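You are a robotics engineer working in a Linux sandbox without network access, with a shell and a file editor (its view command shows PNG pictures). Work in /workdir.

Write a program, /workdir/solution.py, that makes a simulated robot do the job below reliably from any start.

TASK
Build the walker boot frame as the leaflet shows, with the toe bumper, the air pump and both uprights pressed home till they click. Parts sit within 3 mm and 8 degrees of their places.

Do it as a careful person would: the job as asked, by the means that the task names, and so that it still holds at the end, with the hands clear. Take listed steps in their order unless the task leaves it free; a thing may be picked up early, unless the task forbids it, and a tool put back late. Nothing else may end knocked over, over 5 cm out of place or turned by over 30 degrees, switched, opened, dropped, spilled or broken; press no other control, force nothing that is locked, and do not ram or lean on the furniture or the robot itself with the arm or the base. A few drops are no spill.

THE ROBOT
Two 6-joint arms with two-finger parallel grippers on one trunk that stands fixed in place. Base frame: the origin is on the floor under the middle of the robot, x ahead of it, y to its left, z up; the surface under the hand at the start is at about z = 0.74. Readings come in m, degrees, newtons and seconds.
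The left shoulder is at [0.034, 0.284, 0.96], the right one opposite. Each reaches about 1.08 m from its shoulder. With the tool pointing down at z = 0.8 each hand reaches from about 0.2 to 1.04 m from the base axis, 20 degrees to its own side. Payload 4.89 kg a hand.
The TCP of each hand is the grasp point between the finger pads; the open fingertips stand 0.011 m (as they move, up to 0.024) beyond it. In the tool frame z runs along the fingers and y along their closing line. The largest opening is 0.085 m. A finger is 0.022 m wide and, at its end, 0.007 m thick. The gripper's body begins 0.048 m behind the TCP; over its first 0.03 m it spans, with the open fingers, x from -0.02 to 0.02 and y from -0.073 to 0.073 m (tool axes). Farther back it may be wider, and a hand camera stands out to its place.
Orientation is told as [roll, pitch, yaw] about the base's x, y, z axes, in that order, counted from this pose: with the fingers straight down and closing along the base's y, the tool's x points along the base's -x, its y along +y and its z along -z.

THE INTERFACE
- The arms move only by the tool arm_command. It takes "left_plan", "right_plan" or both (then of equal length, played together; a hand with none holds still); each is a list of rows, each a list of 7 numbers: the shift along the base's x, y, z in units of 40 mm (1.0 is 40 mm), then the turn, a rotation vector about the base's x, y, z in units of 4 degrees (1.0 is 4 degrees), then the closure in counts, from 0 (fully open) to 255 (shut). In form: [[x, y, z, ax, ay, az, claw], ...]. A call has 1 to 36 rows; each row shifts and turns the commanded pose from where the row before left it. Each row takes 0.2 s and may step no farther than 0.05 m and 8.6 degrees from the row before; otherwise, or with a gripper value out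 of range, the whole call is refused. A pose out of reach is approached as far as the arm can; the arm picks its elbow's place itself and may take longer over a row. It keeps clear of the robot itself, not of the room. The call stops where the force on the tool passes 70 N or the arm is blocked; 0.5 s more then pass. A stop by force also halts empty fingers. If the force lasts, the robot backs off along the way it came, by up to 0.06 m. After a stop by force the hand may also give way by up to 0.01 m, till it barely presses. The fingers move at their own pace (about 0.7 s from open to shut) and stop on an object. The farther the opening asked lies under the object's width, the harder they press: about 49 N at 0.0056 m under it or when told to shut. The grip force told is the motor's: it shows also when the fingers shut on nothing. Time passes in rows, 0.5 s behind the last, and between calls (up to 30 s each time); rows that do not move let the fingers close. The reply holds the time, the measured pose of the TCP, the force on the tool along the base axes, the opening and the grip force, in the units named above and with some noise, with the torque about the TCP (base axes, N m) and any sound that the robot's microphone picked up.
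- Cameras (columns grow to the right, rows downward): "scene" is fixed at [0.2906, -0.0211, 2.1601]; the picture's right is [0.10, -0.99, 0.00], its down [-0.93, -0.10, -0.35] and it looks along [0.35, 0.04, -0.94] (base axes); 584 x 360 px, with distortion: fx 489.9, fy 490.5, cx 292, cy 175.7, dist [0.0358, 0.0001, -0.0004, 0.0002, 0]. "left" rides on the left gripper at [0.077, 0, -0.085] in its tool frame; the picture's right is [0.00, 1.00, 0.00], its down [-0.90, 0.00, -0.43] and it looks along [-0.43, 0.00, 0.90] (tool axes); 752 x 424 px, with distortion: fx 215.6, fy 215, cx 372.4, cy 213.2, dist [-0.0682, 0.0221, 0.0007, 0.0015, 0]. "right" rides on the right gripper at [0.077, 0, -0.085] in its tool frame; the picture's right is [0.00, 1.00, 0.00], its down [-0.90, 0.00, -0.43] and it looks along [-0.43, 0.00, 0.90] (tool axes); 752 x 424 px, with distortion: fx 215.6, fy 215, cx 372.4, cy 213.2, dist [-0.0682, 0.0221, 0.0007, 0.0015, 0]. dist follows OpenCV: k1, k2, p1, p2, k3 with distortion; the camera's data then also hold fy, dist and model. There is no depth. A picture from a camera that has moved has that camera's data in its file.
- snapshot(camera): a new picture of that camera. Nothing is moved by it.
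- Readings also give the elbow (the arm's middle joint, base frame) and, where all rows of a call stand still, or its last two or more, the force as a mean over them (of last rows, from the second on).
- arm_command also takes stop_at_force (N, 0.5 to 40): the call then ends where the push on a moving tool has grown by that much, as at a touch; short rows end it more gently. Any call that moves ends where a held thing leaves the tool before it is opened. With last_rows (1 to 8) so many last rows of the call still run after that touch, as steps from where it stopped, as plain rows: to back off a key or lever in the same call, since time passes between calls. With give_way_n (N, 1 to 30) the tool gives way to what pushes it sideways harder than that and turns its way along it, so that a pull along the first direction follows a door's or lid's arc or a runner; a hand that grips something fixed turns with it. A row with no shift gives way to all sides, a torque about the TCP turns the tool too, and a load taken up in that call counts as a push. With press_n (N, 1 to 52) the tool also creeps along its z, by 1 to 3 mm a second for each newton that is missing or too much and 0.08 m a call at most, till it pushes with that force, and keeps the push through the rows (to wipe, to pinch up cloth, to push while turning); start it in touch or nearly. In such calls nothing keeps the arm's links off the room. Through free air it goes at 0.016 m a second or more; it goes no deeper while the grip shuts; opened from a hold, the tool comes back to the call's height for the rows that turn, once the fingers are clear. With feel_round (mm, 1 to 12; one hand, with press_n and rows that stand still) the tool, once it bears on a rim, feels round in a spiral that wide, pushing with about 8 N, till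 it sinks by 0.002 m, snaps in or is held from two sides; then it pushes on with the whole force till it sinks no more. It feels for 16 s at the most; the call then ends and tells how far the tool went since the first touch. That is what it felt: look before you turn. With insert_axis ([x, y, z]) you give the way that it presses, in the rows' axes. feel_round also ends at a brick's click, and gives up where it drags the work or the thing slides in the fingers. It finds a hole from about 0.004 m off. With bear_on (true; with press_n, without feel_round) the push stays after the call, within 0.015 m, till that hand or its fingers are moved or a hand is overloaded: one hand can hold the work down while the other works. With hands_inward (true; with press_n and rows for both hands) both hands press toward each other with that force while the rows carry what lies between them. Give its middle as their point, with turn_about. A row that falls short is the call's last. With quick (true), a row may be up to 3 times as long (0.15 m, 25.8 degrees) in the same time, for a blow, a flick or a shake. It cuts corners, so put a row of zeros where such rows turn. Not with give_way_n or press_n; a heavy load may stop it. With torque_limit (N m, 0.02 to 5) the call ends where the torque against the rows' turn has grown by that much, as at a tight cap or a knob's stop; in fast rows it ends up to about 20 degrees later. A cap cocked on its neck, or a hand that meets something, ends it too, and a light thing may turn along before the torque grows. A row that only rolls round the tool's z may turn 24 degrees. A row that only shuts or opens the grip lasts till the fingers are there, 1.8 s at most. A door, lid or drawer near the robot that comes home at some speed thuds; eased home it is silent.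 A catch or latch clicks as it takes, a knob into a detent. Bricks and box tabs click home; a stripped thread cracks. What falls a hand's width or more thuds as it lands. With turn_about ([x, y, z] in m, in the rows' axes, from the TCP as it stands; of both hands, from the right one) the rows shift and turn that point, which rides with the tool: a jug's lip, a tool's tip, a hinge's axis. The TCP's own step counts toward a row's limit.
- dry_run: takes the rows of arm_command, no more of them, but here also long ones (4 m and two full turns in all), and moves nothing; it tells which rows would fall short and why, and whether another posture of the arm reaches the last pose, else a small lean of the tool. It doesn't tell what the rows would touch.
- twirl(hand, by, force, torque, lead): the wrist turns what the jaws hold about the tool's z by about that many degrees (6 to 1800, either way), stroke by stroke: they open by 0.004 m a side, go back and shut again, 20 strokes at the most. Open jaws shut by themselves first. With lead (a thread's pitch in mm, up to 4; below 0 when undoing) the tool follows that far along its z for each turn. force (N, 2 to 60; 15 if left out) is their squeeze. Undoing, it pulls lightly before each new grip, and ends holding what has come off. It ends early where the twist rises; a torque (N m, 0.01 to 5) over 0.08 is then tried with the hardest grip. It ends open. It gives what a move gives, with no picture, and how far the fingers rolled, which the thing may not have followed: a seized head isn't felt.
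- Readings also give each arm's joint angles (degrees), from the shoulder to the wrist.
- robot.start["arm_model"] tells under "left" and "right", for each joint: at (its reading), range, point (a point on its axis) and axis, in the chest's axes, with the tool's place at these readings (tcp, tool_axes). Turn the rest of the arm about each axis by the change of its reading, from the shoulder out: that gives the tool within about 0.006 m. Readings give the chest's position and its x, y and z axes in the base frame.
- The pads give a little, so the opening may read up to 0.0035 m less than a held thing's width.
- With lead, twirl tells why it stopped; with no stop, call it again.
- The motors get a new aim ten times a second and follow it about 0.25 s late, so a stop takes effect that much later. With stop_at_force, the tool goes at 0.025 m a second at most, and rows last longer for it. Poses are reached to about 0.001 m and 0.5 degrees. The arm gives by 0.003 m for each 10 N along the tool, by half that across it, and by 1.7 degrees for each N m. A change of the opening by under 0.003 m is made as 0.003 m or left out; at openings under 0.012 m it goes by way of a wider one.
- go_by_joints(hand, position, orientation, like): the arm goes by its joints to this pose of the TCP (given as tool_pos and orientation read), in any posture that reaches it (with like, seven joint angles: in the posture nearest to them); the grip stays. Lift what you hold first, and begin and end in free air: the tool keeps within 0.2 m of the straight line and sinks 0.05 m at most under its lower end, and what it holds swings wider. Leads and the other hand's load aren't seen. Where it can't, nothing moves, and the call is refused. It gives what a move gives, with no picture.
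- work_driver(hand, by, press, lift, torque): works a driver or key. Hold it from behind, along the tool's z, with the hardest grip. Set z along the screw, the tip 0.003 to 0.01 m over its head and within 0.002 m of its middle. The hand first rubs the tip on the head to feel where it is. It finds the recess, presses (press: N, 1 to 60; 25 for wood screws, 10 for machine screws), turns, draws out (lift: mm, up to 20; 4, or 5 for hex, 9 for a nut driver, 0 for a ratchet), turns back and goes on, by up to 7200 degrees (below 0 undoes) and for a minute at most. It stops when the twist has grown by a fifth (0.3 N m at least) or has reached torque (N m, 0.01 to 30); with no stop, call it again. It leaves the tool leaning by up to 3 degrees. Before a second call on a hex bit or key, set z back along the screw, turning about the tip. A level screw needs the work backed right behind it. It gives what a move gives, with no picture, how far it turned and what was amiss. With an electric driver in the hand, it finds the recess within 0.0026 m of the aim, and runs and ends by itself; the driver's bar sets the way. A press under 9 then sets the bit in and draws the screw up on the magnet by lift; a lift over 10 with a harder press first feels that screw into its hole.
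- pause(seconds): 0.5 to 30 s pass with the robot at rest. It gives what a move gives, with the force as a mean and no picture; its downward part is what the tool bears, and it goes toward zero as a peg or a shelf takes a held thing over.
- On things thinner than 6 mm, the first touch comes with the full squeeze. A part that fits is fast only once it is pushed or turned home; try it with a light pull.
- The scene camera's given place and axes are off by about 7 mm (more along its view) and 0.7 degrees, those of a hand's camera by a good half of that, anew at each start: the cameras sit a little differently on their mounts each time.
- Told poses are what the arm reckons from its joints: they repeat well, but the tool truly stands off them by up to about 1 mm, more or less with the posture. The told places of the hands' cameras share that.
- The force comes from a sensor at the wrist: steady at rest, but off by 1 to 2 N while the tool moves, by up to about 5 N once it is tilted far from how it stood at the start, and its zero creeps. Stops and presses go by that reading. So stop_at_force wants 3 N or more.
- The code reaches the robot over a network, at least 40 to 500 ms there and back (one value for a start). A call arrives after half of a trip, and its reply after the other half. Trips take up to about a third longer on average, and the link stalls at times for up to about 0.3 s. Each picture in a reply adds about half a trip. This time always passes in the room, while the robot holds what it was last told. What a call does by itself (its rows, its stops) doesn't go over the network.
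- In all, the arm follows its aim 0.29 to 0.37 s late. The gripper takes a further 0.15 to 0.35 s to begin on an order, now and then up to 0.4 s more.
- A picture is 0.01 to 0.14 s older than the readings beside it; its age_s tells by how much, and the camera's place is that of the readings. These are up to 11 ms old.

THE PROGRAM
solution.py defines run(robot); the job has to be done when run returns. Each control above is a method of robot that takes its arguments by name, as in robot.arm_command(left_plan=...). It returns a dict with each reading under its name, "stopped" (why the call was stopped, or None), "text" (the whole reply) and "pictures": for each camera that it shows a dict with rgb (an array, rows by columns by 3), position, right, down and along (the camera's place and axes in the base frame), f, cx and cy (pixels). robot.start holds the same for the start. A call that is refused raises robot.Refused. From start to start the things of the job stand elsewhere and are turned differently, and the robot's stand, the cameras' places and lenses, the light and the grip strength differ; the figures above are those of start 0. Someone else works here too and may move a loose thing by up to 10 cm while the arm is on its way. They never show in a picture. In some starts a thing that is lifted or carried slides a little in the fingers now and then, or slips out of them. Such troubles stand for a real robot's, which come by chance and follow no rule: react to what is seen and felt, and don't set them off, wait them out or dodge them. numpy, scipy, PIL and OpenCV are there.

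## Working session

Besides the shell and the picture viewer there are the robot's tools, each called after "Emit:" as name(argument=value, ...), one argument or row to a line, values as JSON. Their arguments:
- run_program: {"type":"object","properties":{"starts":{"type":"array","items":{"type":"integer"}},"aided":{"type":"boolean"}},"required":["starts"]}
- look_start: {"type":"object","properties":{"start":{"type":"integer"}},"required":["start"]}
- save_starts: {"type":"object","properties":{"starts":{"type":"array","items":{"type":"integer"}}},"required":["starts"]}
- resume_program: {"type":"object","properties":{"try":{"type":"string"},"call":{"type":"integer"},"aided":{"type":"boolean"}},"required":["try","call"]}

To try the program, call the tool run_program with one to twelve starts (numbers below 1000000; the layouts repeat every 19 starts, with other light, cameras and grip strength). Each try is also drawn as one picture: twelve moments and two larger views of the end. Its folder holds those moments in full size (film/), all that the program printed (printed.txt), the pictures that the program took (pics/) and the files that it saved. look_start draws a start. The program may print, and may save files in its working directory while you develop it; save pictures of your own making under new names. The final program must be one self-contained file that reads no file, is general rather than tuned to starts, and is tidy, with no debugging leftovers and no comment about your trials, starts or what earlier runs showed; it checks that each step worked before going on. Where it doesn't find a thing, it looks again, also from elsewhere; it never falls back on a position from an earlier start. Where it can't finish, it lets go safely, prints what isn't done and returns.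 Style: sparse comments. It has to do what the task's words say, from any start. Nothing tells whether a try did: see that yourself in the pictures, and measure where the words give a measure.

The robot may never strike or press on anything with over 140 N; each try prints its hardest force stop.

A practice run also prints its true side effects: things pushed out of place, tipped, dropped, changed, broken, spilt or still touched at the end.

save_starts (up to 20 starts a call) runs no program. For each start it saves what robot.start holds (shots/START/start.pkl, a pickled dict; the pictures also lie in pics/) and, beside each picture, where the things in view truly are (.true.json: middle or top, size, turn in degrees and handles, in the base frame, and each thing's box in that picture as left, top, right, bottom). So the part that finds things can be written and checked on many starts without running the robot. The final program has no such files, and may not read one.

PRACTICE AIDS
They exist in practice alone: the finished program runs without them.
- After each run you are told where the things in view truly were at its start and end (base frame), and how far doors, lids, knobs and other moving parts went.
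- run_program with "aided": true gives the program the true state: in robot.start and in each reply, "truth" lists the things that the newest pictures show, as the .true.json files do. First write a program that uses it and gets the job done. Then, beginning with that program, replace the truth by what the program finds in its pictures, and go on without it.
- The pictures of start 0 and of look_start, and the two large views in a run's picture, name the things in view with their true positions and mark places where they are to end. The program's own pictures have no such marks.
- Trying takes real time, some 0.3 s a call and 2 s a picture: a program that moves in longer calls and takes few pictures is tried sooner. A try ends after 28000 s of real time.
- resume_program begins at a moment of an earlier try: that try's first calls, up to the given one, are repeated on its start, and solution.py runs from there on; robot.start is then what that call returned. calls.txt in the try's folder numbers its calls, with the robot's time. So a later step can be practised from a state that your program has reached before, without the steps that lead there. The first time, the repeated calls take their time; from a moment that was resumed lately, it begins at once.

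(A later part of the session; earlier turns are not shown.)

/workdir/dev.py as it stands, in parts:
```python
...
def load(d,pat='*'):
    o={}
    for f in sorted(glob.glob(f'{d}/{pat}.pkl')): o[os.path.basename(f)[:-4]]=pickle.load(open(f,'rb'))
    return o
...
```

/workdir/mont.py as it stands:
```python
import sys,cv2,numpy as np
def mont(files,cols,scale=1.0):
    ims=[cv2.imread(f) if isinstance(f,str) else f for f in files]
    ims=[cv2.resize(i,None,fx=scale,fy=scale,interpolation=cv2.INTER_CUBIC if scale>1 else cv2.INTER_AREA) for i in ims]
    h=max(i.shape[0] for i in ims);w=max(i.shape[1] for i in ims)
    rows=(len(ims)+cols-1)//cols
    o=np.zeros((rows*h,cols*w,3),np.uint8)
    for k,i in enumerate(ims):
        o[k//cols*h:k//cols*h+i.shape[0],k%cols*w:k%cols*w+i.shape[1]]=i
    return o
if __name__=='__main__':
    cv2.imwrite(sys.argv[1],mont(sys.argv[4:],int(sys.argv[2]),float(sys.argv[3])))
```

View /workdir/v/b.png

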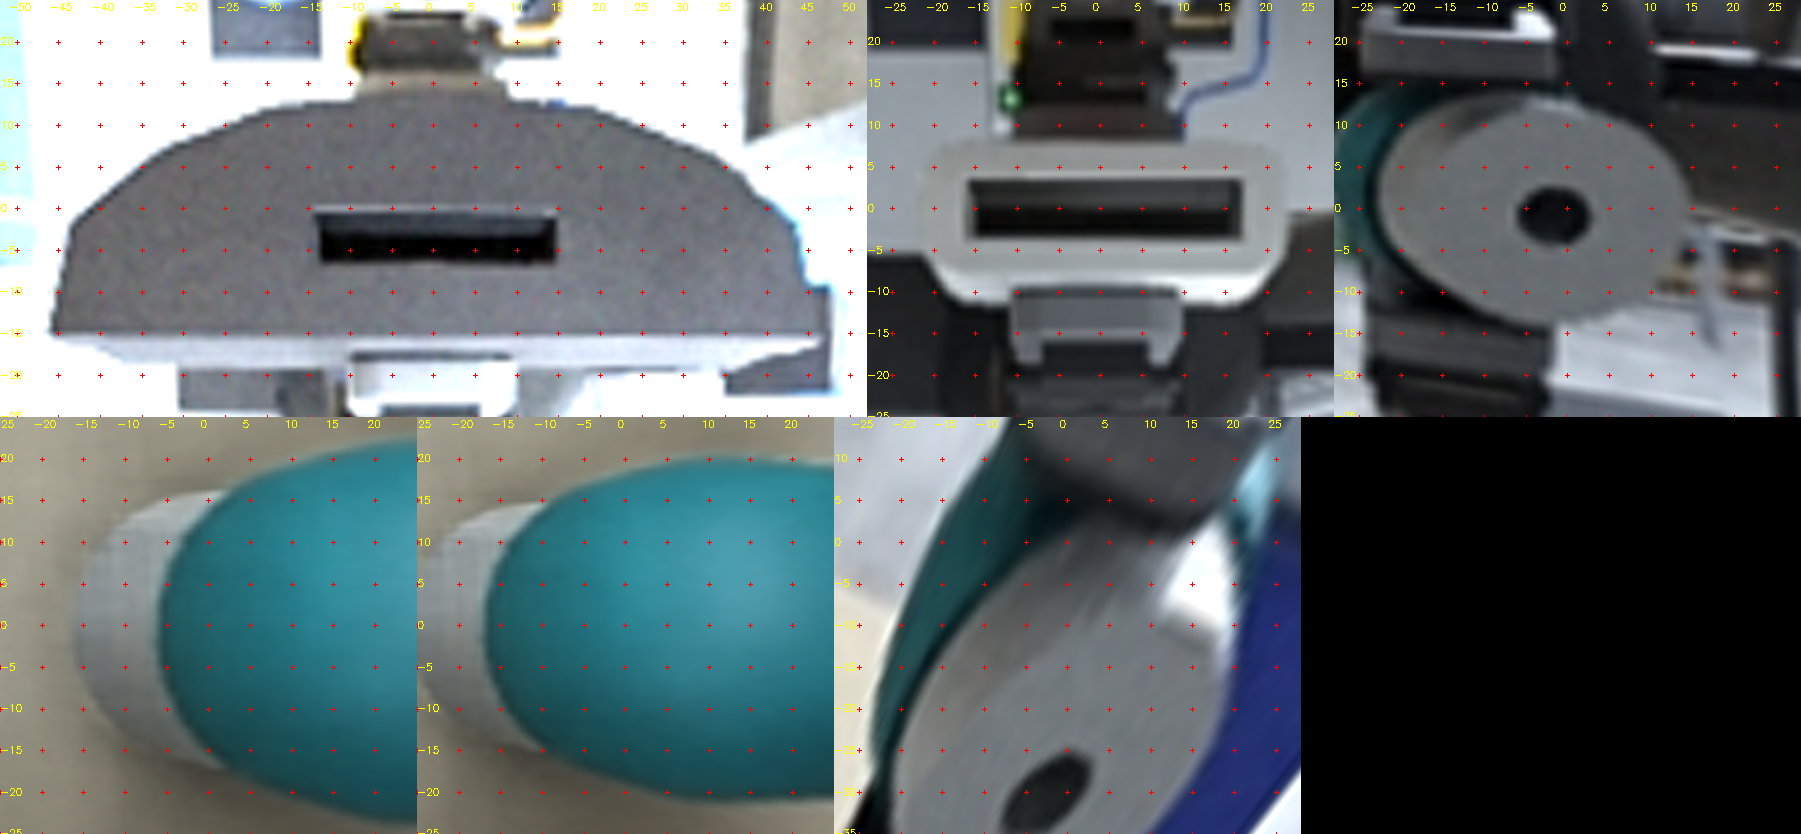

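```bash
cd /workdir
python3 - <<'E'
import cv2,pickle
from mont import mont
o=[]
for s in range(1,19):
    d=pickle.load(open(f'shots/{s}/start.pkl','rb'))
    o.append(d['pictures']['right']['rgb'][110:330,260:700,::-1][::-1,::-1])
cv2.imwrite('v/a.png',mont(o,4,1))
E
```

```text
(no output)
```

View /workdir/v/a.png

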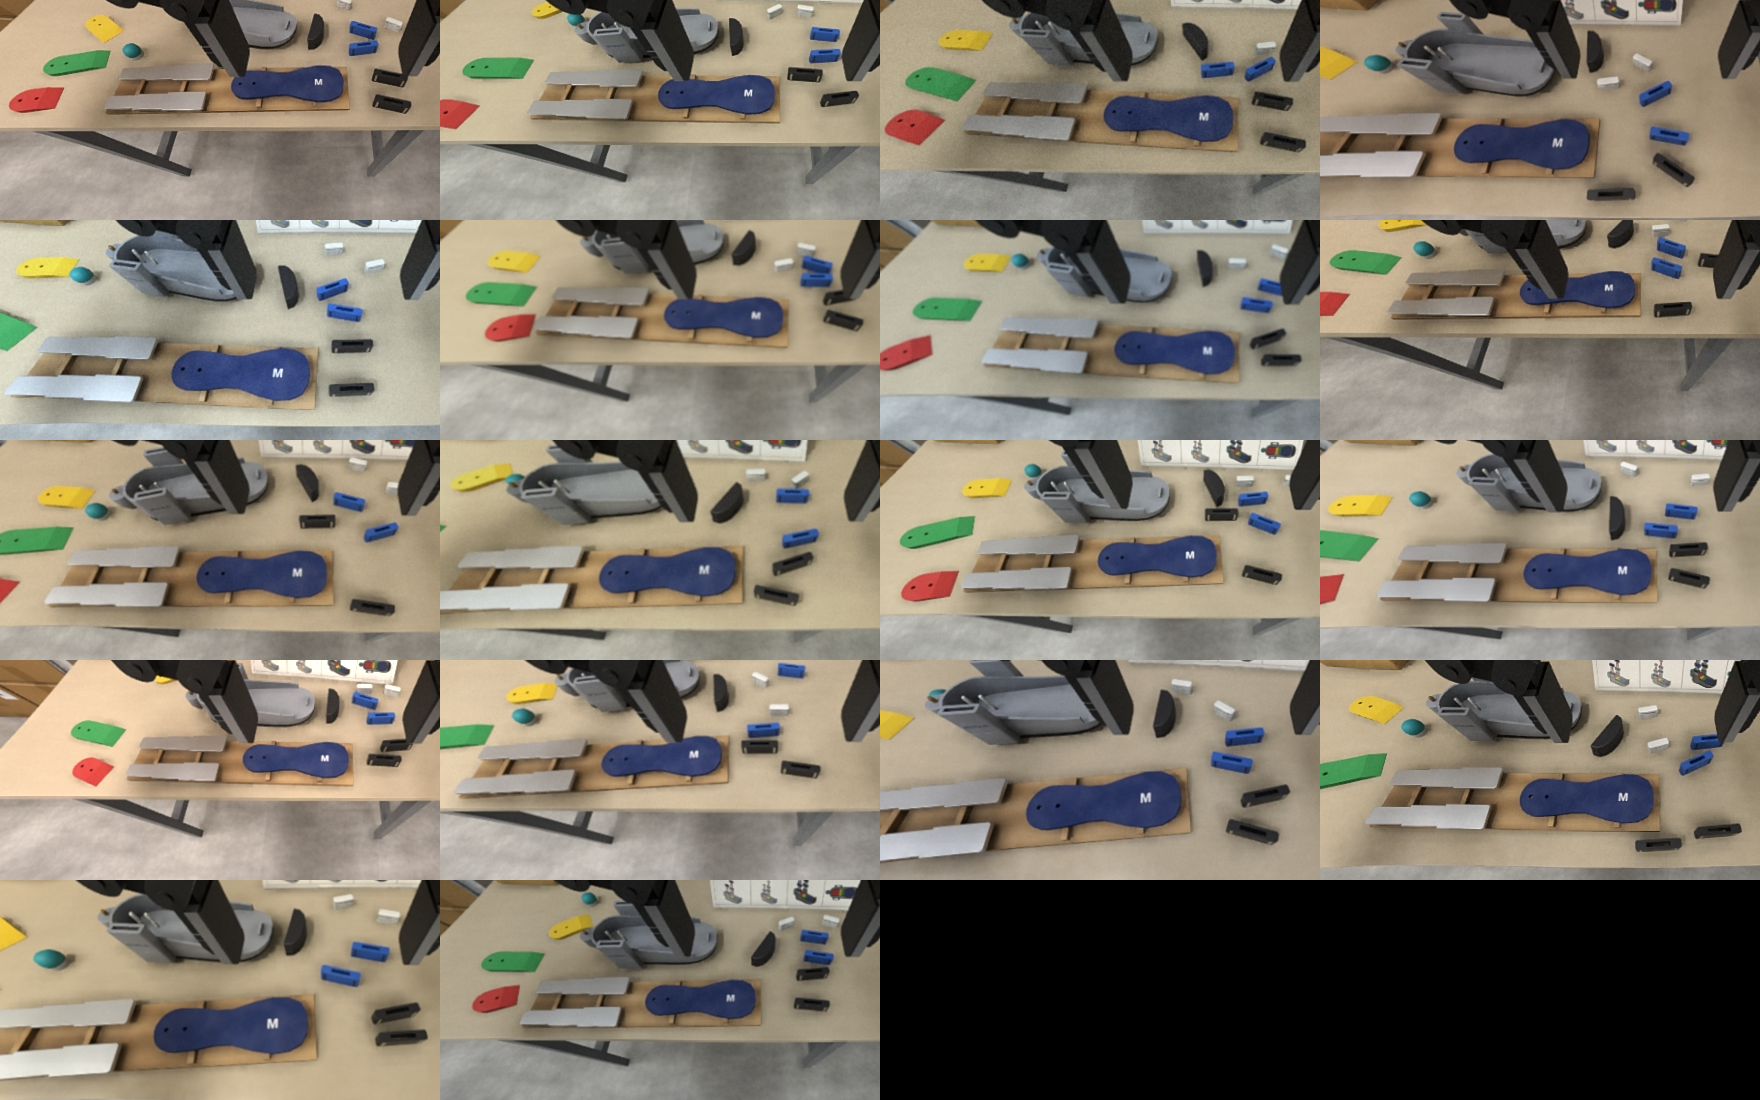

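```bash
cd /workdir && ls -la && cat xlib.py kin.py dev.py
```

```text
total 120
drwxr-xr-x  7 agent agent 4096 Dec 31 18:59 .
drwxr-xr-x 22 root  root  4096 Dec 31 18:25 ..
-rw-r--r--  1 agent agent 2926 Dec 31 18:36 V.pkl
-rw-r--r--  1 agent agent 1780 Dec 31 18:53 body.py
-rw-r--r--  1 agent agent 2237 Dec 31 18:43 cal0.py
-rw-r--r--  1 agent agent  403 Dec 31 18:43 cal1.py
-rw-r--r--  1 agent agent 1881 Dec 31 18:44 cal2.py
-rw-r--r--  1 agent agent 2299 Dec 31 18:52 dev.py
-rw-r--r--  1 agent agent 4656 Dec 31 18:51 efit.py
-rw-r--r--  1 agent agent 1788 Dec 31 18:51 f1.py
-rw-r--r--  1 agent agent 5476 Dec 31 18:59 f2.py
-rw-r--r--  1 agent agent  826 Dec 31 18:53 helpers.py
-rw-r--r--  1 agent agent 1363 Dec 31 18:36 kin.py
-rw-r--r--  1 agent agent  615 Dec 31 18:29 mont.py
drwxr-xr-x  2 agent agent 4096 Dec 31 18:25 pics
-rw-r--r--  1 agent agent 2556 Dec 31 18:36 plan1.py
-rw-r--r--  1 agent agent  819 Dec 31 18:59 r1.py
-rw-r--r--  1 agent agent  421 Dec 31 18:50 r2.py
drwxr-xr-x  6 agent agent 4096 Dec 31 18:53 runs
drwxr-xr-x 21 agent agent 4096 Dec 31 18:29 shots
-rw-r--r--  1 agent agent  397 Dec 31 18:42 show.py
-rw-r--r--  1 agent agent 4162 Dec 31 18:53 solution.py
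drwxr-xr-x  3 agent agent 4096 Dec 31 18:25 start0
-rw-r--r--  1 agent agent  785 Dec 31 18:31 tab.py
drwxr-xr-x  2 agent agent 4096 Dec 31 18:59 v
-rw-r--r--  1 agent agent 1556 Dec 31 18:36 xlib.py
import numpy as np, pickle, time
from scipy.spatial.transform import Rotation as Rot
R0=np.diag([-1.,1.,-1.])
def ori2R(o): return Rot.from_euler('xyz',o,degrees=True).as_matrix()@R0
def R2ori(R): return Rot.from_matrix(R@R0).as_euler('xyz',degrees=True)
class X:
    def __init__(s,robot):
        s.r=robot; s.last=robot.start; s.claw={'left':0,'right':0}; s.n=0
    def pose(s,h): return np.array(s.last[h+'_tool_pos']),ori2R(s.last[h+'_orientation'])
    def rows(s,h,p,R,claw=None,step=0.045,ang=8.):
        p0,Rr=s.pose(h); d=np.array(p)-p0; rv=Rot.from_matrix(R@Rr.T).as_rotvec(degrees=True)
        n=max(1,int(np.ceil(max(np.linalg.norm(d)/step,np.linalg.norm(rv)/ang))))
        if claw is not None: s.claw[h]=claw
        return [[*map(float,d/n/.04),*map(float,rv/n/4),s.claw[h]]]*n
    def go(s,h,p,o,claw=None,step=0.045,**kw):
        R=ori2R(o) if np.ndim(o)==1 else o
        rows=s.rows(h,p,R,claw,step)
        while rows:
            t=time.time()
            s.last=s.r.arm_command(**{h+'_plan':rows[:36]},**kw); rows=rows[36:]
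            if s.last['stopped']: print('STOP',s.last['stopped']); break
        q,Q=s.pose(h)
        if np.linalg.norm(q-p)>0.002: print('short',h,p,q)
        return s.last
    def snap(s,c,name):
        r=s.r.snapshot(camera=c)
        pickle.dump(r,open(f'{name}.pkl','wb'))
        return r
CAM=np.array([0.077,0,-0.085]); ALONG=np.array([-0.43,0,0.903])
def view(target,dist,o,up=0):
    R=ori2R(o); a=Rot.from_rotvec([0,np.radians(up),0]).apply(ALONG)
    return np.array(target)-R@a*dist-R@CAM,R
import numpy as np
from scipy.spatial.transform import Rotation as Rot
class Arm:
    def __init__(s,start,h):
        m=start['arm_model'][h]; k=[0,1,3,4,5,6]
        s.at=np.radians(np.array(m['at'])[k]); s.rng=np.radians(np.array(m['range'])[k])
        s.pt=np.array(m['point'])[k]+np.array(start['chest position']); a=np.array(m['axis'])[k]; s.ax=a/np.linalg.norm(a,axis=1)[:,None]
        s.tcp=np.array(m['tcp'])+np.array(start['chest position']); s.R=Rot.from_matrix(np.array(m['tool_axes']).T).as_matrix()
    def fk(s,q):
        R=np.eye(3);t=np.zeros(3);P=[];A=[]
        for i in range(6):
            P.append(R@s.pt[i]+t);a=s.ax[i];A.append(R@a)
            d=q[i]-s.at[i];K=np.array([[0,-a[2],a[1]],[a[2],0,-a[0]],[-a[1],a[0],0]])
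            Q=np.eye(3)+np.sin(d)*K+(1-np.cos(d))*K@K
            t=t+R@(s.pt[i]-Q@s.pt[i]);R=R@Q
        return R@s.tcp+t,R@s.R,np.array(P),np.array(A)
    def ik(s,p,R,q=None,it=60):
        q=s.at.copy() if q is None else q.copy()
        for _ in range(it):
            x,Q,P,A=s.fk(q)
            e=np.r_[p-x,Rot.from_matrix(R@Q.T).as_rotvec()*.3]
            if np.linalg.norm(e)<1e-4: break
            J=np.r_[np.cross(A,x-P).T,A.T*.3]
            d=np.linalg.solve(J.T@J+1e-4*np.eye(6),J.T@e); d*=min(1,.3/np.abs(d).max())
            q=np.clip(q+d,s.rng[:,0],s.rng[:,1])
        return q,np.linalg.norm(e)
import numpy as np,cv2,pickle,glob,os
from scipy.spatial.transform import Rotation as Rot
from scipy.optimize import least_squares
from scipy.ndimage import map_coordinates
from mont import mont
from xlib import ori2R
def load(d,pat='*'):
    o={}
    for f in sorted(glob.glob(f'{d}/{pat}.pkl')): o[os.path.basename(f)[:-4]]=pickle.load(open(f,'rb'))
    return o
def campose(pic,m):
    R=np.array([pic['right'],pic['down'],pic['along']]).T
    u,_,v=np.linalg.svd(R);R=u@v
    return np.array(pic['position'])+R@m[:3],R@Rot.from_rotvec(m[3:6]).as_matrix()
def proj(pic,m,P):
    c,R=campose(pic,m);q=(np.asarray(P)-c)@R
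    x,y=q[...,0]/q[...,2],q[...,1]/q[...,2];k1,k2,p1,p2,k3=pic['dist']
    e=m[6:] if len(m)>6 else np.zeros(4)
    r=x*x+y*y;g=1+r*(k1+e[3]+r*k2)
    return np.stack([pic['cx']+e[1]+pic['f']*(1+e[0])*(x*g+2*p1*x*y+p2*(r+2*x*x)),pic['cy']+e[2]+pic['fy']*(1+e[0])*(y*g+2*p2*x*y+p1*(r+2*y*y))],-1)
def frame(x,y,yaw,z=0.74):
    T=np.eye(4);T[:3,:3]=Rot.from_euler('z',yaw,degrees=True).as_matrix();T[:3,3]=x,y,z;return T
def ap(T,P): return np.asarray(P)@T[:3,:3].T+T[:3,3]
def rect(pic,m,T,z,xr,yr,res,grid=10,plane='xy'):
    xs=np.arange(xr[0],xr[1],res);ys=np.arange(yr[1],yr[0],-res)
    X,Y=np.meshgrid(xs,ys);Z=X*0+z
    P=ap(T,np.stack({'xy':[X,Y,Z],'xz':[X,Z,Y],'yz':[Z,X,Y]}[plane],-1)/1000)
    uv=proj(pic,m,P).astype(np.float32)
    im=cv2.remap(pic['rgb'][:,:,::-1],uv[...,0],uv[...,1],cv2.INTER_CUBIC)
    if grid:
        for x in range(int(np.ceil(xr[0]/grid))*grid,int(xr[1]),grid):
            u=int(round((x-xr[0])/res));cv2.putText(im,str(x),(u-8,10),0,.33,(0,255,255))
            for y in range(int(np.ceil(yr[0]/grid))*grid,int(yr[1]),grid):
                v=int(round((yr[1]-y)/res));cv2.drawMarker(im,(u,v),(0,0,255),0,4)
        for y in range(int(np.ceil(yr[0]/grid))*grid,int(yr[1]),grid): cv2.putText(im,str(y),(0,int((yr[1]-y)/res)+3),0,.33,(0,255,255))
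    return im
M0={'left':np.array([0.002,-0.0052,0.0034,-0.0022,0.0046,-0.001,-0.0013,-1.2199,-0.5388,0.0026]),'right':np.array([-.0017,-.0047,-.0047,.003,.0033,-.0021,.0026,-.47,-.92,.0004])}
M0={'left':np.array([0.0025,-0.0054,0.0036,-0.0043,0.0056,-0.002,-0.0009,-0.5597,-0.2905,-0.0002]),'right':np.array([-0.0017,-0.0045,-0.0039,0.0028,0.0033,-0.0011,-0.0007,-0.7689,-0.5687,-0.0008])}
```

```bash
cd /workdir && cat efit.py f1.py helpers.py && cat f2.py | head -150
```

```text
from dev import *
def line(a,b,n,n1=(0,0,1),n2=None,r=0,trim=.1):
    a=np.array(a,float);b=np.array(b,float);t=np.linspace(trim,1-trim,n)[:,None] if n>1 else np.array([[.5]])
    d=(b-a)/np.linalg.norm(b-a)
    return np.c_[a+t*(b-a),np.tile(np.r_[d,n1,n1 if n2 is None else n2,r],(n,1))]
def arc(cx,cy,z,r,n,a0=0,a1=360,bottom=False):
    t=np.radians(a0+(np.arange(n)+.5)/n*(a1-a0));c,s=np.cos(t),np.sin(t);o=0*t
    N=np.c_[c,s,o] if bottom else np.c_[o,o,o+1]
    return np.c_[cx+r*c,cy+r*s,z+o,-s,c,o,N,N,o]
def box(cx,cy,z,a,b,na,nb,cut=0,bottom=False):
    L=[]
    for s in(1,-1):
        L+=[line((cx-a+cut,cy+s*b,z),(cx+a-cut,cy+s*b,z),na,(0,s,0) if bottom else (0,0,1),trim=.05),line((cx+s*a,cy-b+cut,z),(cx+s*a,cy+b-cut,z),nb,(s,0,0) if bottom else (0,0,1),trim=.25)]
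    return np.vstack(L)
def world(E,T,c):
    P=ap(T,E[:,:3]/1000);D=E[:,3:6]@T[:3,:3].T;v=c-P;v/=np.linalg.norm(v,axis=1)[:,None]
    w=np.cross(D,v);w/=np.linalg.norm(w,axis=1)[:,None]+1e-9
    vis=np.maximum((E[:,6:9]@T[:3,:3].T*v).sum(1),(E[:,9:12]@T[:3,:3].T*v).sum(1))>.2
    return P+w*E[:,12:13]/1000,D,vis|(E[:,12]!=0)
def hit(c,P,T,lo,hi):
    Ti=np.linalg.inv(T);a=ap(Ti,c)*1000;d=ap(Ti,P)*1000-a
    with np.errstate(all='ignore'): t0=(np.array(lo)-a)/d;t1=(np.array(hi)-a)/d
    n=np.minimum(t0,t1).max(1);f=np.maximum(t0,t1).min(1)
    return (n<f)&(f>0)&(n<1-1.5/np.linalg.norm(d,axis=1))
def match(im,uv,n,reach):
    s=np.arange(-reach-1.5,reach+1.6,.5);t=n[:,::-1]*[1,-1];pr=0
    for k in(-1,0,1):
        q=(uv[:,None]+t[:,None]*k+n[:,None]*s[None,:,None]).astype(np.float32);pr=pr+cv2.remap(im,q[...,0],q[...,1],cv2.INTER_CUBIC)/3
    g=np.linalg.norm(pr[:,2:]-pr[:,:-2],axis=2);s=s[2:-2];a,b,c=g[:,:-2],g[:,1:-1],g[:,2:]
    sc=np.where((b>a)&(b>=c),np.sqrt(b)*np.exp(-.5*(s/reach*1.3)**2),0);k=sc.argmax(1);i=np.arange(len(k))
    a,b,c=a[i,k],b[i,k],c[i,k]
    return s[k]+.25*(a-c)/np.minimum(a-2*b+c,-1e-6),np.where(sc[i,k]>0,b,0)
def efit(views,model,p0,occ=lambda p:[],freem=True,reaches=(4,2.5,1.5,1.5),out=None,M=None,sd={},maxd=.35,thr=7):
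    keys=list(p0);M=dict(M or M0);hands=sorted({v['h'] for v in views.values()})
    x0=np.r_[[p0[k] for k in keys],np.concatenate([M[h] for h in hands])];x=x0.copy();nk=len(keys)
    sig=np.r_[[sd.get(k,5) for k in keys],np.tile(np.array([.002,.002,.002,.004,.004,.004,.003,1,1,.003])*(1 if freem else 1e-3),len(hands))]
    un=lambda x:(dict(zip(keys,x[:nk])),{h:x[nk+10*i:nk+10*i+10] for i,h in enumerate(hands)})
    for reach in reaches:
        p,m=un(x);obs=[]
        for n,v in views.items():
            pic=v['pic'];h=v['h'];c=campose(pic,m[h])[0];im=pic['rgb'].astype(np.float32)
            for j,(T,E) in enumerate(model(p,h)):
                P,D,vis=world(E,T,c);uv=proj(pic,m[h],P);t=proj(pic,m[h],P+D*1e-4)-uv;l=np.linalg.norm(t,axis=1);nn=t[:,::-1]*[1,-1]/l[:,None]
                dist=np.linalg.norm(P-c,axis=1)
                vis&=((P-c)@pic['along']>.5*dist)&(uv>8).all(1)&(uv<[744,416]).all(1)&(dist<maxd)&(l>.3*215e-4/dist)
                vis&=~((uv[:,1]>250)&(uv[:,1]>250+0*uv[:,0])&(abs(uv[:,0]-372)>65)&(abs(uv[:,0]-372)<125+(uv[:,1]-250)*1.6))&(uv[:,1]<350)
                for o in occ(p): vis&=~hit(c,P,*o)
                i=np.where(vis)[0]
                if not len(i): continue
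                s,g=match(im,uv[i],nn[i],reach);ok=g>thr;i=i[ok]
                if len(i): obs.append((n,j,i,uv[i]+nn[i]*s[ok,None],nn[i]))
        def res(x):
            p,m=un(x);Ms={h:model(p,h) for h in hands};r=[]
            for n,j,i,q,nn in obs:
                v=views[n];h=v['h'];T,E=Ms[h][j];P=world(E[i],T,campose(v['pic'],m[h])[0])[0];r.append(((proj(v['pic'],m[h],P)-q)*nn).sum(1))
            return np.r_[np.concatenate(r),(x-x0)/sig*.3]
        s=least_squares(res,x,loss='cauchy',f_scale=max(.25,reach/6),x_scale=sig,max_nfev=8);x=s.x
    p,m=un(x);print(len(s.fun),'med',np.median(abs(s.fun)).round(3),{k:round(float(v),2) for k,v in p.items()})
    if freem: print({h:m[h].round(4).tolist() for h in m})
    if out:
        ims=[]
        for n in out:
            v=views[n];pic=v['pic'];h=v['h'];U=np.vstack([proj(pic,m[h],world(E,T,campose(pic,m[h])[0])[0]) for T,E in model(p,h)])
            lo=np.maximum(U.min(0)-10,0).astype(int);hi=np.minimum(U.max(0)+10,[752,424]).astype(int);k=min(880/(hi-lo)[0],560/(hi-lo)[1])
            im=cv2.resize(pic['rgb'][lo[1]:hi[1],lo[0]:hi[0],::-1],None,fx=k,fy=k,interpolation=cv2.INTER_CUBIC)
            for u in (U-lo+.5)*k-.5:
                if abs(u).max()<3000: cv2.circle(im,tuple(np.round(u).astype(int).tolist()),1,(0,0,255),-1)
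            ims.append(im)
        cv2.imwrite('v/a.png',mont(ims,2))
    return p,m
from efit import *
V=load('runs/003_start0');views={n:v for n,v in V.items() if n.startswith(('heel','shell','toe')) or n in('upr2','ins2')}
WX=[-75,-45,-15,15,45,75,100,113]
p0=dict(X=902,Y=89,A=-94,Z=0,dX=0,dY=0,dZ=0,dA=0,sa=22.6,sb=3.6,sy=61,oa=28.5,ob=9.5,bx=-146.5,br=19,bz=60,p1=-94.3,p2=-64.3,pr=3,nx=-146.5,nr=3.8,tx=143,ta=2.5,tb=14,tz=32,fz=22,ww=5)
for i,(y,z) in enumerate(zip([50,52,53.5,55,57,59,60.5,60.5],[62,58,54,49,44,39,36,33])): p0[f'wy{i}']=y;p0[f'wz{i}']=z
HA=np.radians(np.arange(0,91,15))
for i,a in enumerate(HA[:-1]): p0[f'hr{i}']=52; p0[f'hz{i}']=64
TA=np.radians(np.arange(0,76,15))
for i,a in enumerate(TA): p0[f'tr{i}']=[54,55,57,58,59,60][i]
def TS(p,h='left'):
    k=h=='right';return frame((p['X']+k*p['dX'])/1e3,(p['Y']+k*p['dY'])/1e3,p['A']+k*p['dA'],.74+(p['Z']+k*p['dZ'])/1e3)
def model(p,h):
    L=[arc(p['bx'],0,p['bz'],p['br'],24,50,310),box(p['tx'],0,p['tz'],p['ta'],p['tb'],1,8)]
    for s in(1,-1):
        L+=[box(-47,s*p['sy'],95,p['sa'],p['sb'],12,3),box(-47,s*p['sy'],95,p['oa'],p['ob'],12,4,4)]
        L+=[line((p[k],0,35),(p[k],0,62),6,r=s*p['pr']) for k in('p1','p2')]+[line((p['nx'],0,61),(p['nx'],0,68),4,r=s*p['nr'])]
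        for w in(0,p['ww']):
            pts=[(-75-(p[f'hr{i}']-w)*np.cos(a),s*(p[f'hr{i}']-w)*np.sin(a),p[f'hz{i}']) for i,a in enumerate(HA[:-1])]+[(x,s*(p[f'wy{i}']-w),p[f'wz{i}']) for i,x in enumerate(WX)]
            L+=[line(a,b,4) for a,b in zip(pts,pts[1:])]
        pts=[(110+p[f'tr{i}']*np.cos(a),s*p[f'tr{i}']*np.sin(a),p['fz']) for i,a in enumerate(TA)]
        L+=[line(a,b,4) for a,b in zip(pts,pts[1:])]
    return [(TS(p,h),np.vstack(L))]
occ=lambda p:[(TS(p),(-76,s*61-10,0),(-18,s*61+10,94.5)) for s in(1,-1)]
efit(views,model,p0,occ,out=['heel0','heel7','shell2','toe0'],reaches=(5,3,2,1.5,1.5))
def save(x,h,name):
    r=x.r.pause(seconds=0.5); x.last=r
    s=x.r.snapshot(camera=h)
    pickle.dump(dict(pic=s['pictures'][h],h=h,r={k:v for k,v in r.items() if k!='pictures'},truth=s.get('truth')),open(name+'.pkl','wb'))
def rep(r,h,tag):
    print(tag,r['t'],r[h+'_tool_pos'],r[h+'_orientation'],r[h+'_force'],r.get(h+'_mean force'),r[h+'_torque'],r[h+'_grip_width'],r[h+'_grasp_force'],r['stopped'])
    extra=[k for k in r if not k.startswith(('left_','right_','chest','right joints','left joints')) and k not in('t','text','stopped','truth','pictures')]
    for k in extra: print('   ',k,r[k])
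def cmd(x,h,d,n=1,rv=(0,0,0),claw=None,**kw):
    if claw is not None: x.claw[h]=claw
    x.last=x.r.arm_command(**{h+'_plan':[[*(np.array(d)/n/.04).tolist(),*(np.array(rv)/n/4).tolist(),x.claw[h]]]*n},**kw); return x.last
from efit import *
import sys
V=load('runs/003_start0');W=load('runs/005_start0')
def TT(p,k=''): return frame(p['X'+k]/1e3,p['Y'+k]/1e3,p['A'+k],.74+p['Z']/1e3)
sel=lambda D,*a:{n:v for n,v in D.items() if n.startswith(a)}
def poly(pts,z,n=3,bottom=False,sym=True):
    L=[]
    for s in((1,-1) if sym else (1,)):
        for a,b in zip(pts,pts[1:]):
            N=np.array([b[1]-a[1],-(b[0]-a[0]),0.])*[1,s,1];N/=np.linalg.norm(N)
            L.append(line((a[0],s*a[1],z),(b[0],s*b[1],z),n,N if bottom else (0,0,1)))
    return np.vstack(L)
w=sys.argv[1]
if w=='toe':
    Y=[0,20,34.5,45.5,52.5,56];p0=dict(X=901.21,Y=88.06,A=-94.17,Z=-1.25,tx=145.5,ta=2.4,tb=12.5,tz=39.5,fz=30,wz=46,wx=116,wy=57.5)
    for i,x in enumerate([163.3,161.5,156,147,135,122]): p0[f'x{i}']=x
    def model(p,h):
        L=[box(p['tx'],0,p['tz'],p['ta'],p['tb'],1,8),poly([(p[f'x{i}'],y) for i,y in enumerate(Y)],p['fz'],5)]
        for s in(1,-1): L+=[box(-47,s*61,95,22.6,3.68,12,3),line((p['wx'],s*53,p['wz']),(p['wx'],s*57,p['wz']),2)]+[line((100,s*(57.9-k),47.5),(p['wx'],s*(p['wy']-k),p['wz']),4) for k in(0,5.1)]+[line((45,s*(55.69-k),52.97),(75,s*(57.22-k),49.84),6) for k in(0,5.1)]
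        return [(TT(p),np.vstack(L))]
    efit({**sel(V,'toe'),**sel(W,'bump_a','bump_b')},model,p0,freem=False,sd=dict(X=.2,Y=.2,A=.05,Z=.2))
if w=='guide':
    G=[(683,-346,-108),(740,-333,-92),(793,-314,-74),(852,-345,-102)];p0=dict(Z=-1,H=28,a0=37.5,a1=34.5,s0=19.6,s1=16.6,b=8,sb=3.6)
    for k,g in enumerate(G): p0.update({f'X{k}':g[0]-1,f'Y{k}':g[1]-.5,f'A{k}':g[2]})
    def model(p,h): return [(TT(p,str(k)),np.vstack([box(0,0,p['H'],p[f'a{k//2}'],p['b'],12,3,3),box(0,0,0,p[f'a{k//2}'],p['b'],12,3,3,True),box(0,0,p['H'],p[f's{k//2}'],p['sb'],8,3)])) for k in range(4)]
    efit(sel(V,'guide'),model,p0,lambda p:[(TT(p,str(k)),(-37,-8,0),(37,8,27)) for k in range(4)],freem=False,maxd=.2)
if w=='wedge':
    G=[(802,469,-98,137),(906,406,-115,110),(688,439,-67,84)];p0=dict(Z=0,H=9,hr=3.6,b=29,x0=-17,ex=25,eb=28,ez=1.5)
    for k,g in enumerate(G):
        o=ap(frame(g[0]/1e3,g[1]/1e3,g[2]),[(17-g[3]/2)/1e3,0,0]);p0.update({f'X{k}':o[0]*1e3,f'Y{k}':o[1]*1e3,f'A{k}':g[2],f'L{k}':g[3]-17})
    p0['cx']=12
    def model(p,h):
        o=[]
        for k in range(3):
            L=p[f'L{k}'];E=[arc(0,0,p['H'],p['hr'],12),arc(30,0,p['H'],p['hr'],12),arc(p['cx'],0,p['H'],p['cx']-p['x0'],20,95,265),arc(p['cx'],0,0,p['cx']-p['x0'],20,95,265,True),line((L,-27,p['ez']),(L,27,p['ez']),10),line((L-p['ex'],-27,p['H']),(L-p['ex'],27,p['H']),10)]
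            for s in(1,-1): E+=[line((15,s*p['b'],p['H']),(L-27,s*p['b'],p['H']),8),line((15,s*p['b'],0),(L-27,s*p['b'],0),8,(0,s,0)),line((L-p['ex'],s*p['b'],p['H']),(L,s*p['eb'],p['ez']),4)]
            o.append((TT(p,str(k)),np.vstack(E)))
        return o
    efit(sel(V,'wedge','heel','upr'),model,p0,freem=False,maxd=.25,reaches=(3,2,1.5,1.5),thr=5)
if w=='insole':
    X=[225,221.7,213,196,172,148,106,85,52,20];Y=[0,17,34,43.5,45,41,29,29,33.5,35.5]
    o=ap(frame(.726,-.091,-91),[-.101,0,0]);p0=dict(X=o[0]*1e3-1,Y=o[1]*1e3-.5,A=-91,Z=17,H=8,hr=3.6,x0=-20,cx=15)
    X=[221.5,219.5,212,194,170,146,104,80,50,18]
    for i in range(10): p0[f'x{i}' if i<3 else f'y{i}']=X[i] if i<3 else Y[i]
    def model(p,h):
        pts=[(p.get(f'x{i}',X[i]) if i else p['t'],p.get(f'y{i}',Y[i])) for i in range(10)]
        return [(TT(p),np.vstack([arc(0,0,p['H'],p['hr'],12),arc(30,0,p['H'],p['hr'],12),arc(p['cx'],0,p['H'],p['cx']-p['x0'],20,95,265),arc(p['cx'],0,0,p['cx']-p['x0'],20,95,265,True),poly(pts,p['H'],5),poly(pts,0,5,True)]))]
    p0['t']=X[0];p0['x0']=-20
    efit(sel(V,'ins'),model,p0,freem=False,maxd=.25,thr=5)
if w=='upright':
    p0=dict(Z=18,X0=695,Y0=190,A0=89,X1=771,Y1=188,A1=89,H=6,L=107.5,s1=-23,s2=42.5,b0=22,b1=19,b2=16)
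    def model(p,h):
        E=[];xs=[-p['L'],p['s1'],p['s2'],p['L']]
        for z,bt in((p['H'],0),(0,1)):
            N=lambda *n:n if bt else (0,0,1)
            for s in(1,-1):
                E+=[line((xs[i]+3,s*p[f'b{i}'],z),(xs[i+1]-3,s*p[f'b{i}'],z),10,N(0,s,0)) for i in range(3)]+[line((s*p['L'],-12,z),(s*p['L'],12,z),8,N(s,0,0))]
                E+=[line((xs[i+1],s*p[f'b{i}'],z),(xs[i+1],s*p[f'b{i+1}'],z),1,N(1,0,0)) for i in range(2)]
        return [(TT(p,str(k)),np.vstack(E)) for k in range(2)]
    efit(sel(V,'upr','heel3','shell'),model,p0,freem=False,maxd=.25,reaches=(3,2,1.5,1.5))
if w=='tip':
    p0=dict(Z=-1,X0=960,Y0=-210.5,A0=-101,X1=931,Y1=-364.5,A1=-125,H=23,a=21,b=7,A=22,B=8)
    def model(p,h): return [(TT(p,str(k)),np.vstack([box(0,0,p['H'],p['a'],p['b'],8,3,3),box(0,0,0,p['A'],p['B'],8,3,3,True)])) for k in range(2)]
    efit({**sel(V,'guide','toe','leaf'),**sel(W,'tip_a','tip_b','tip_c','bump_a','bump_b')},model,p0,freem=False,maxd=.2,out=None,sd=dict(Z=.1))
if w=='bumper':
    Y=[0,19,32.5,42.5,45];p0=dict(Z=-1,X=883,Y=-169.5,A=-96,H=36,bk=-14,BK=-16)
    for i,(x,X) in enumerate(zip([15.8,13.8,8.5,0,-13.5],[16,14.3,9,0,-16])): p0.update({f'x{i}':x,f'X{i}':X})
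    p0.update(y3=42.5,y4=45,Y3=44,Y4=47)
    def model(p,h):
        a=[(p[f'x{i}'],p.get(f'y{i}',Y[i])) for i in range(4)]+[(p['bk'],p['y4']),(p['bk'],0)];b=[(p[f'X{i}'],p.get(f'Y{i}',Y[i]*1.03)) for i in range(4)]+[(p['BK'],p['Y4']),(p['BK'],0)]
        return [(TT(p),np.vstack([poly(a,p['H'],5),poly(b,0,5,True)]))]
    efit({**sel(V,'toe','guide2','guide0','ins2'),**sel(W,'bump_a','bump_b','bump_c')},model,p0,freem=False,maxd=.25,out=['toe2','toe3','toe5','bump_a'],sd=dict(Z=.1),thr=4)
```

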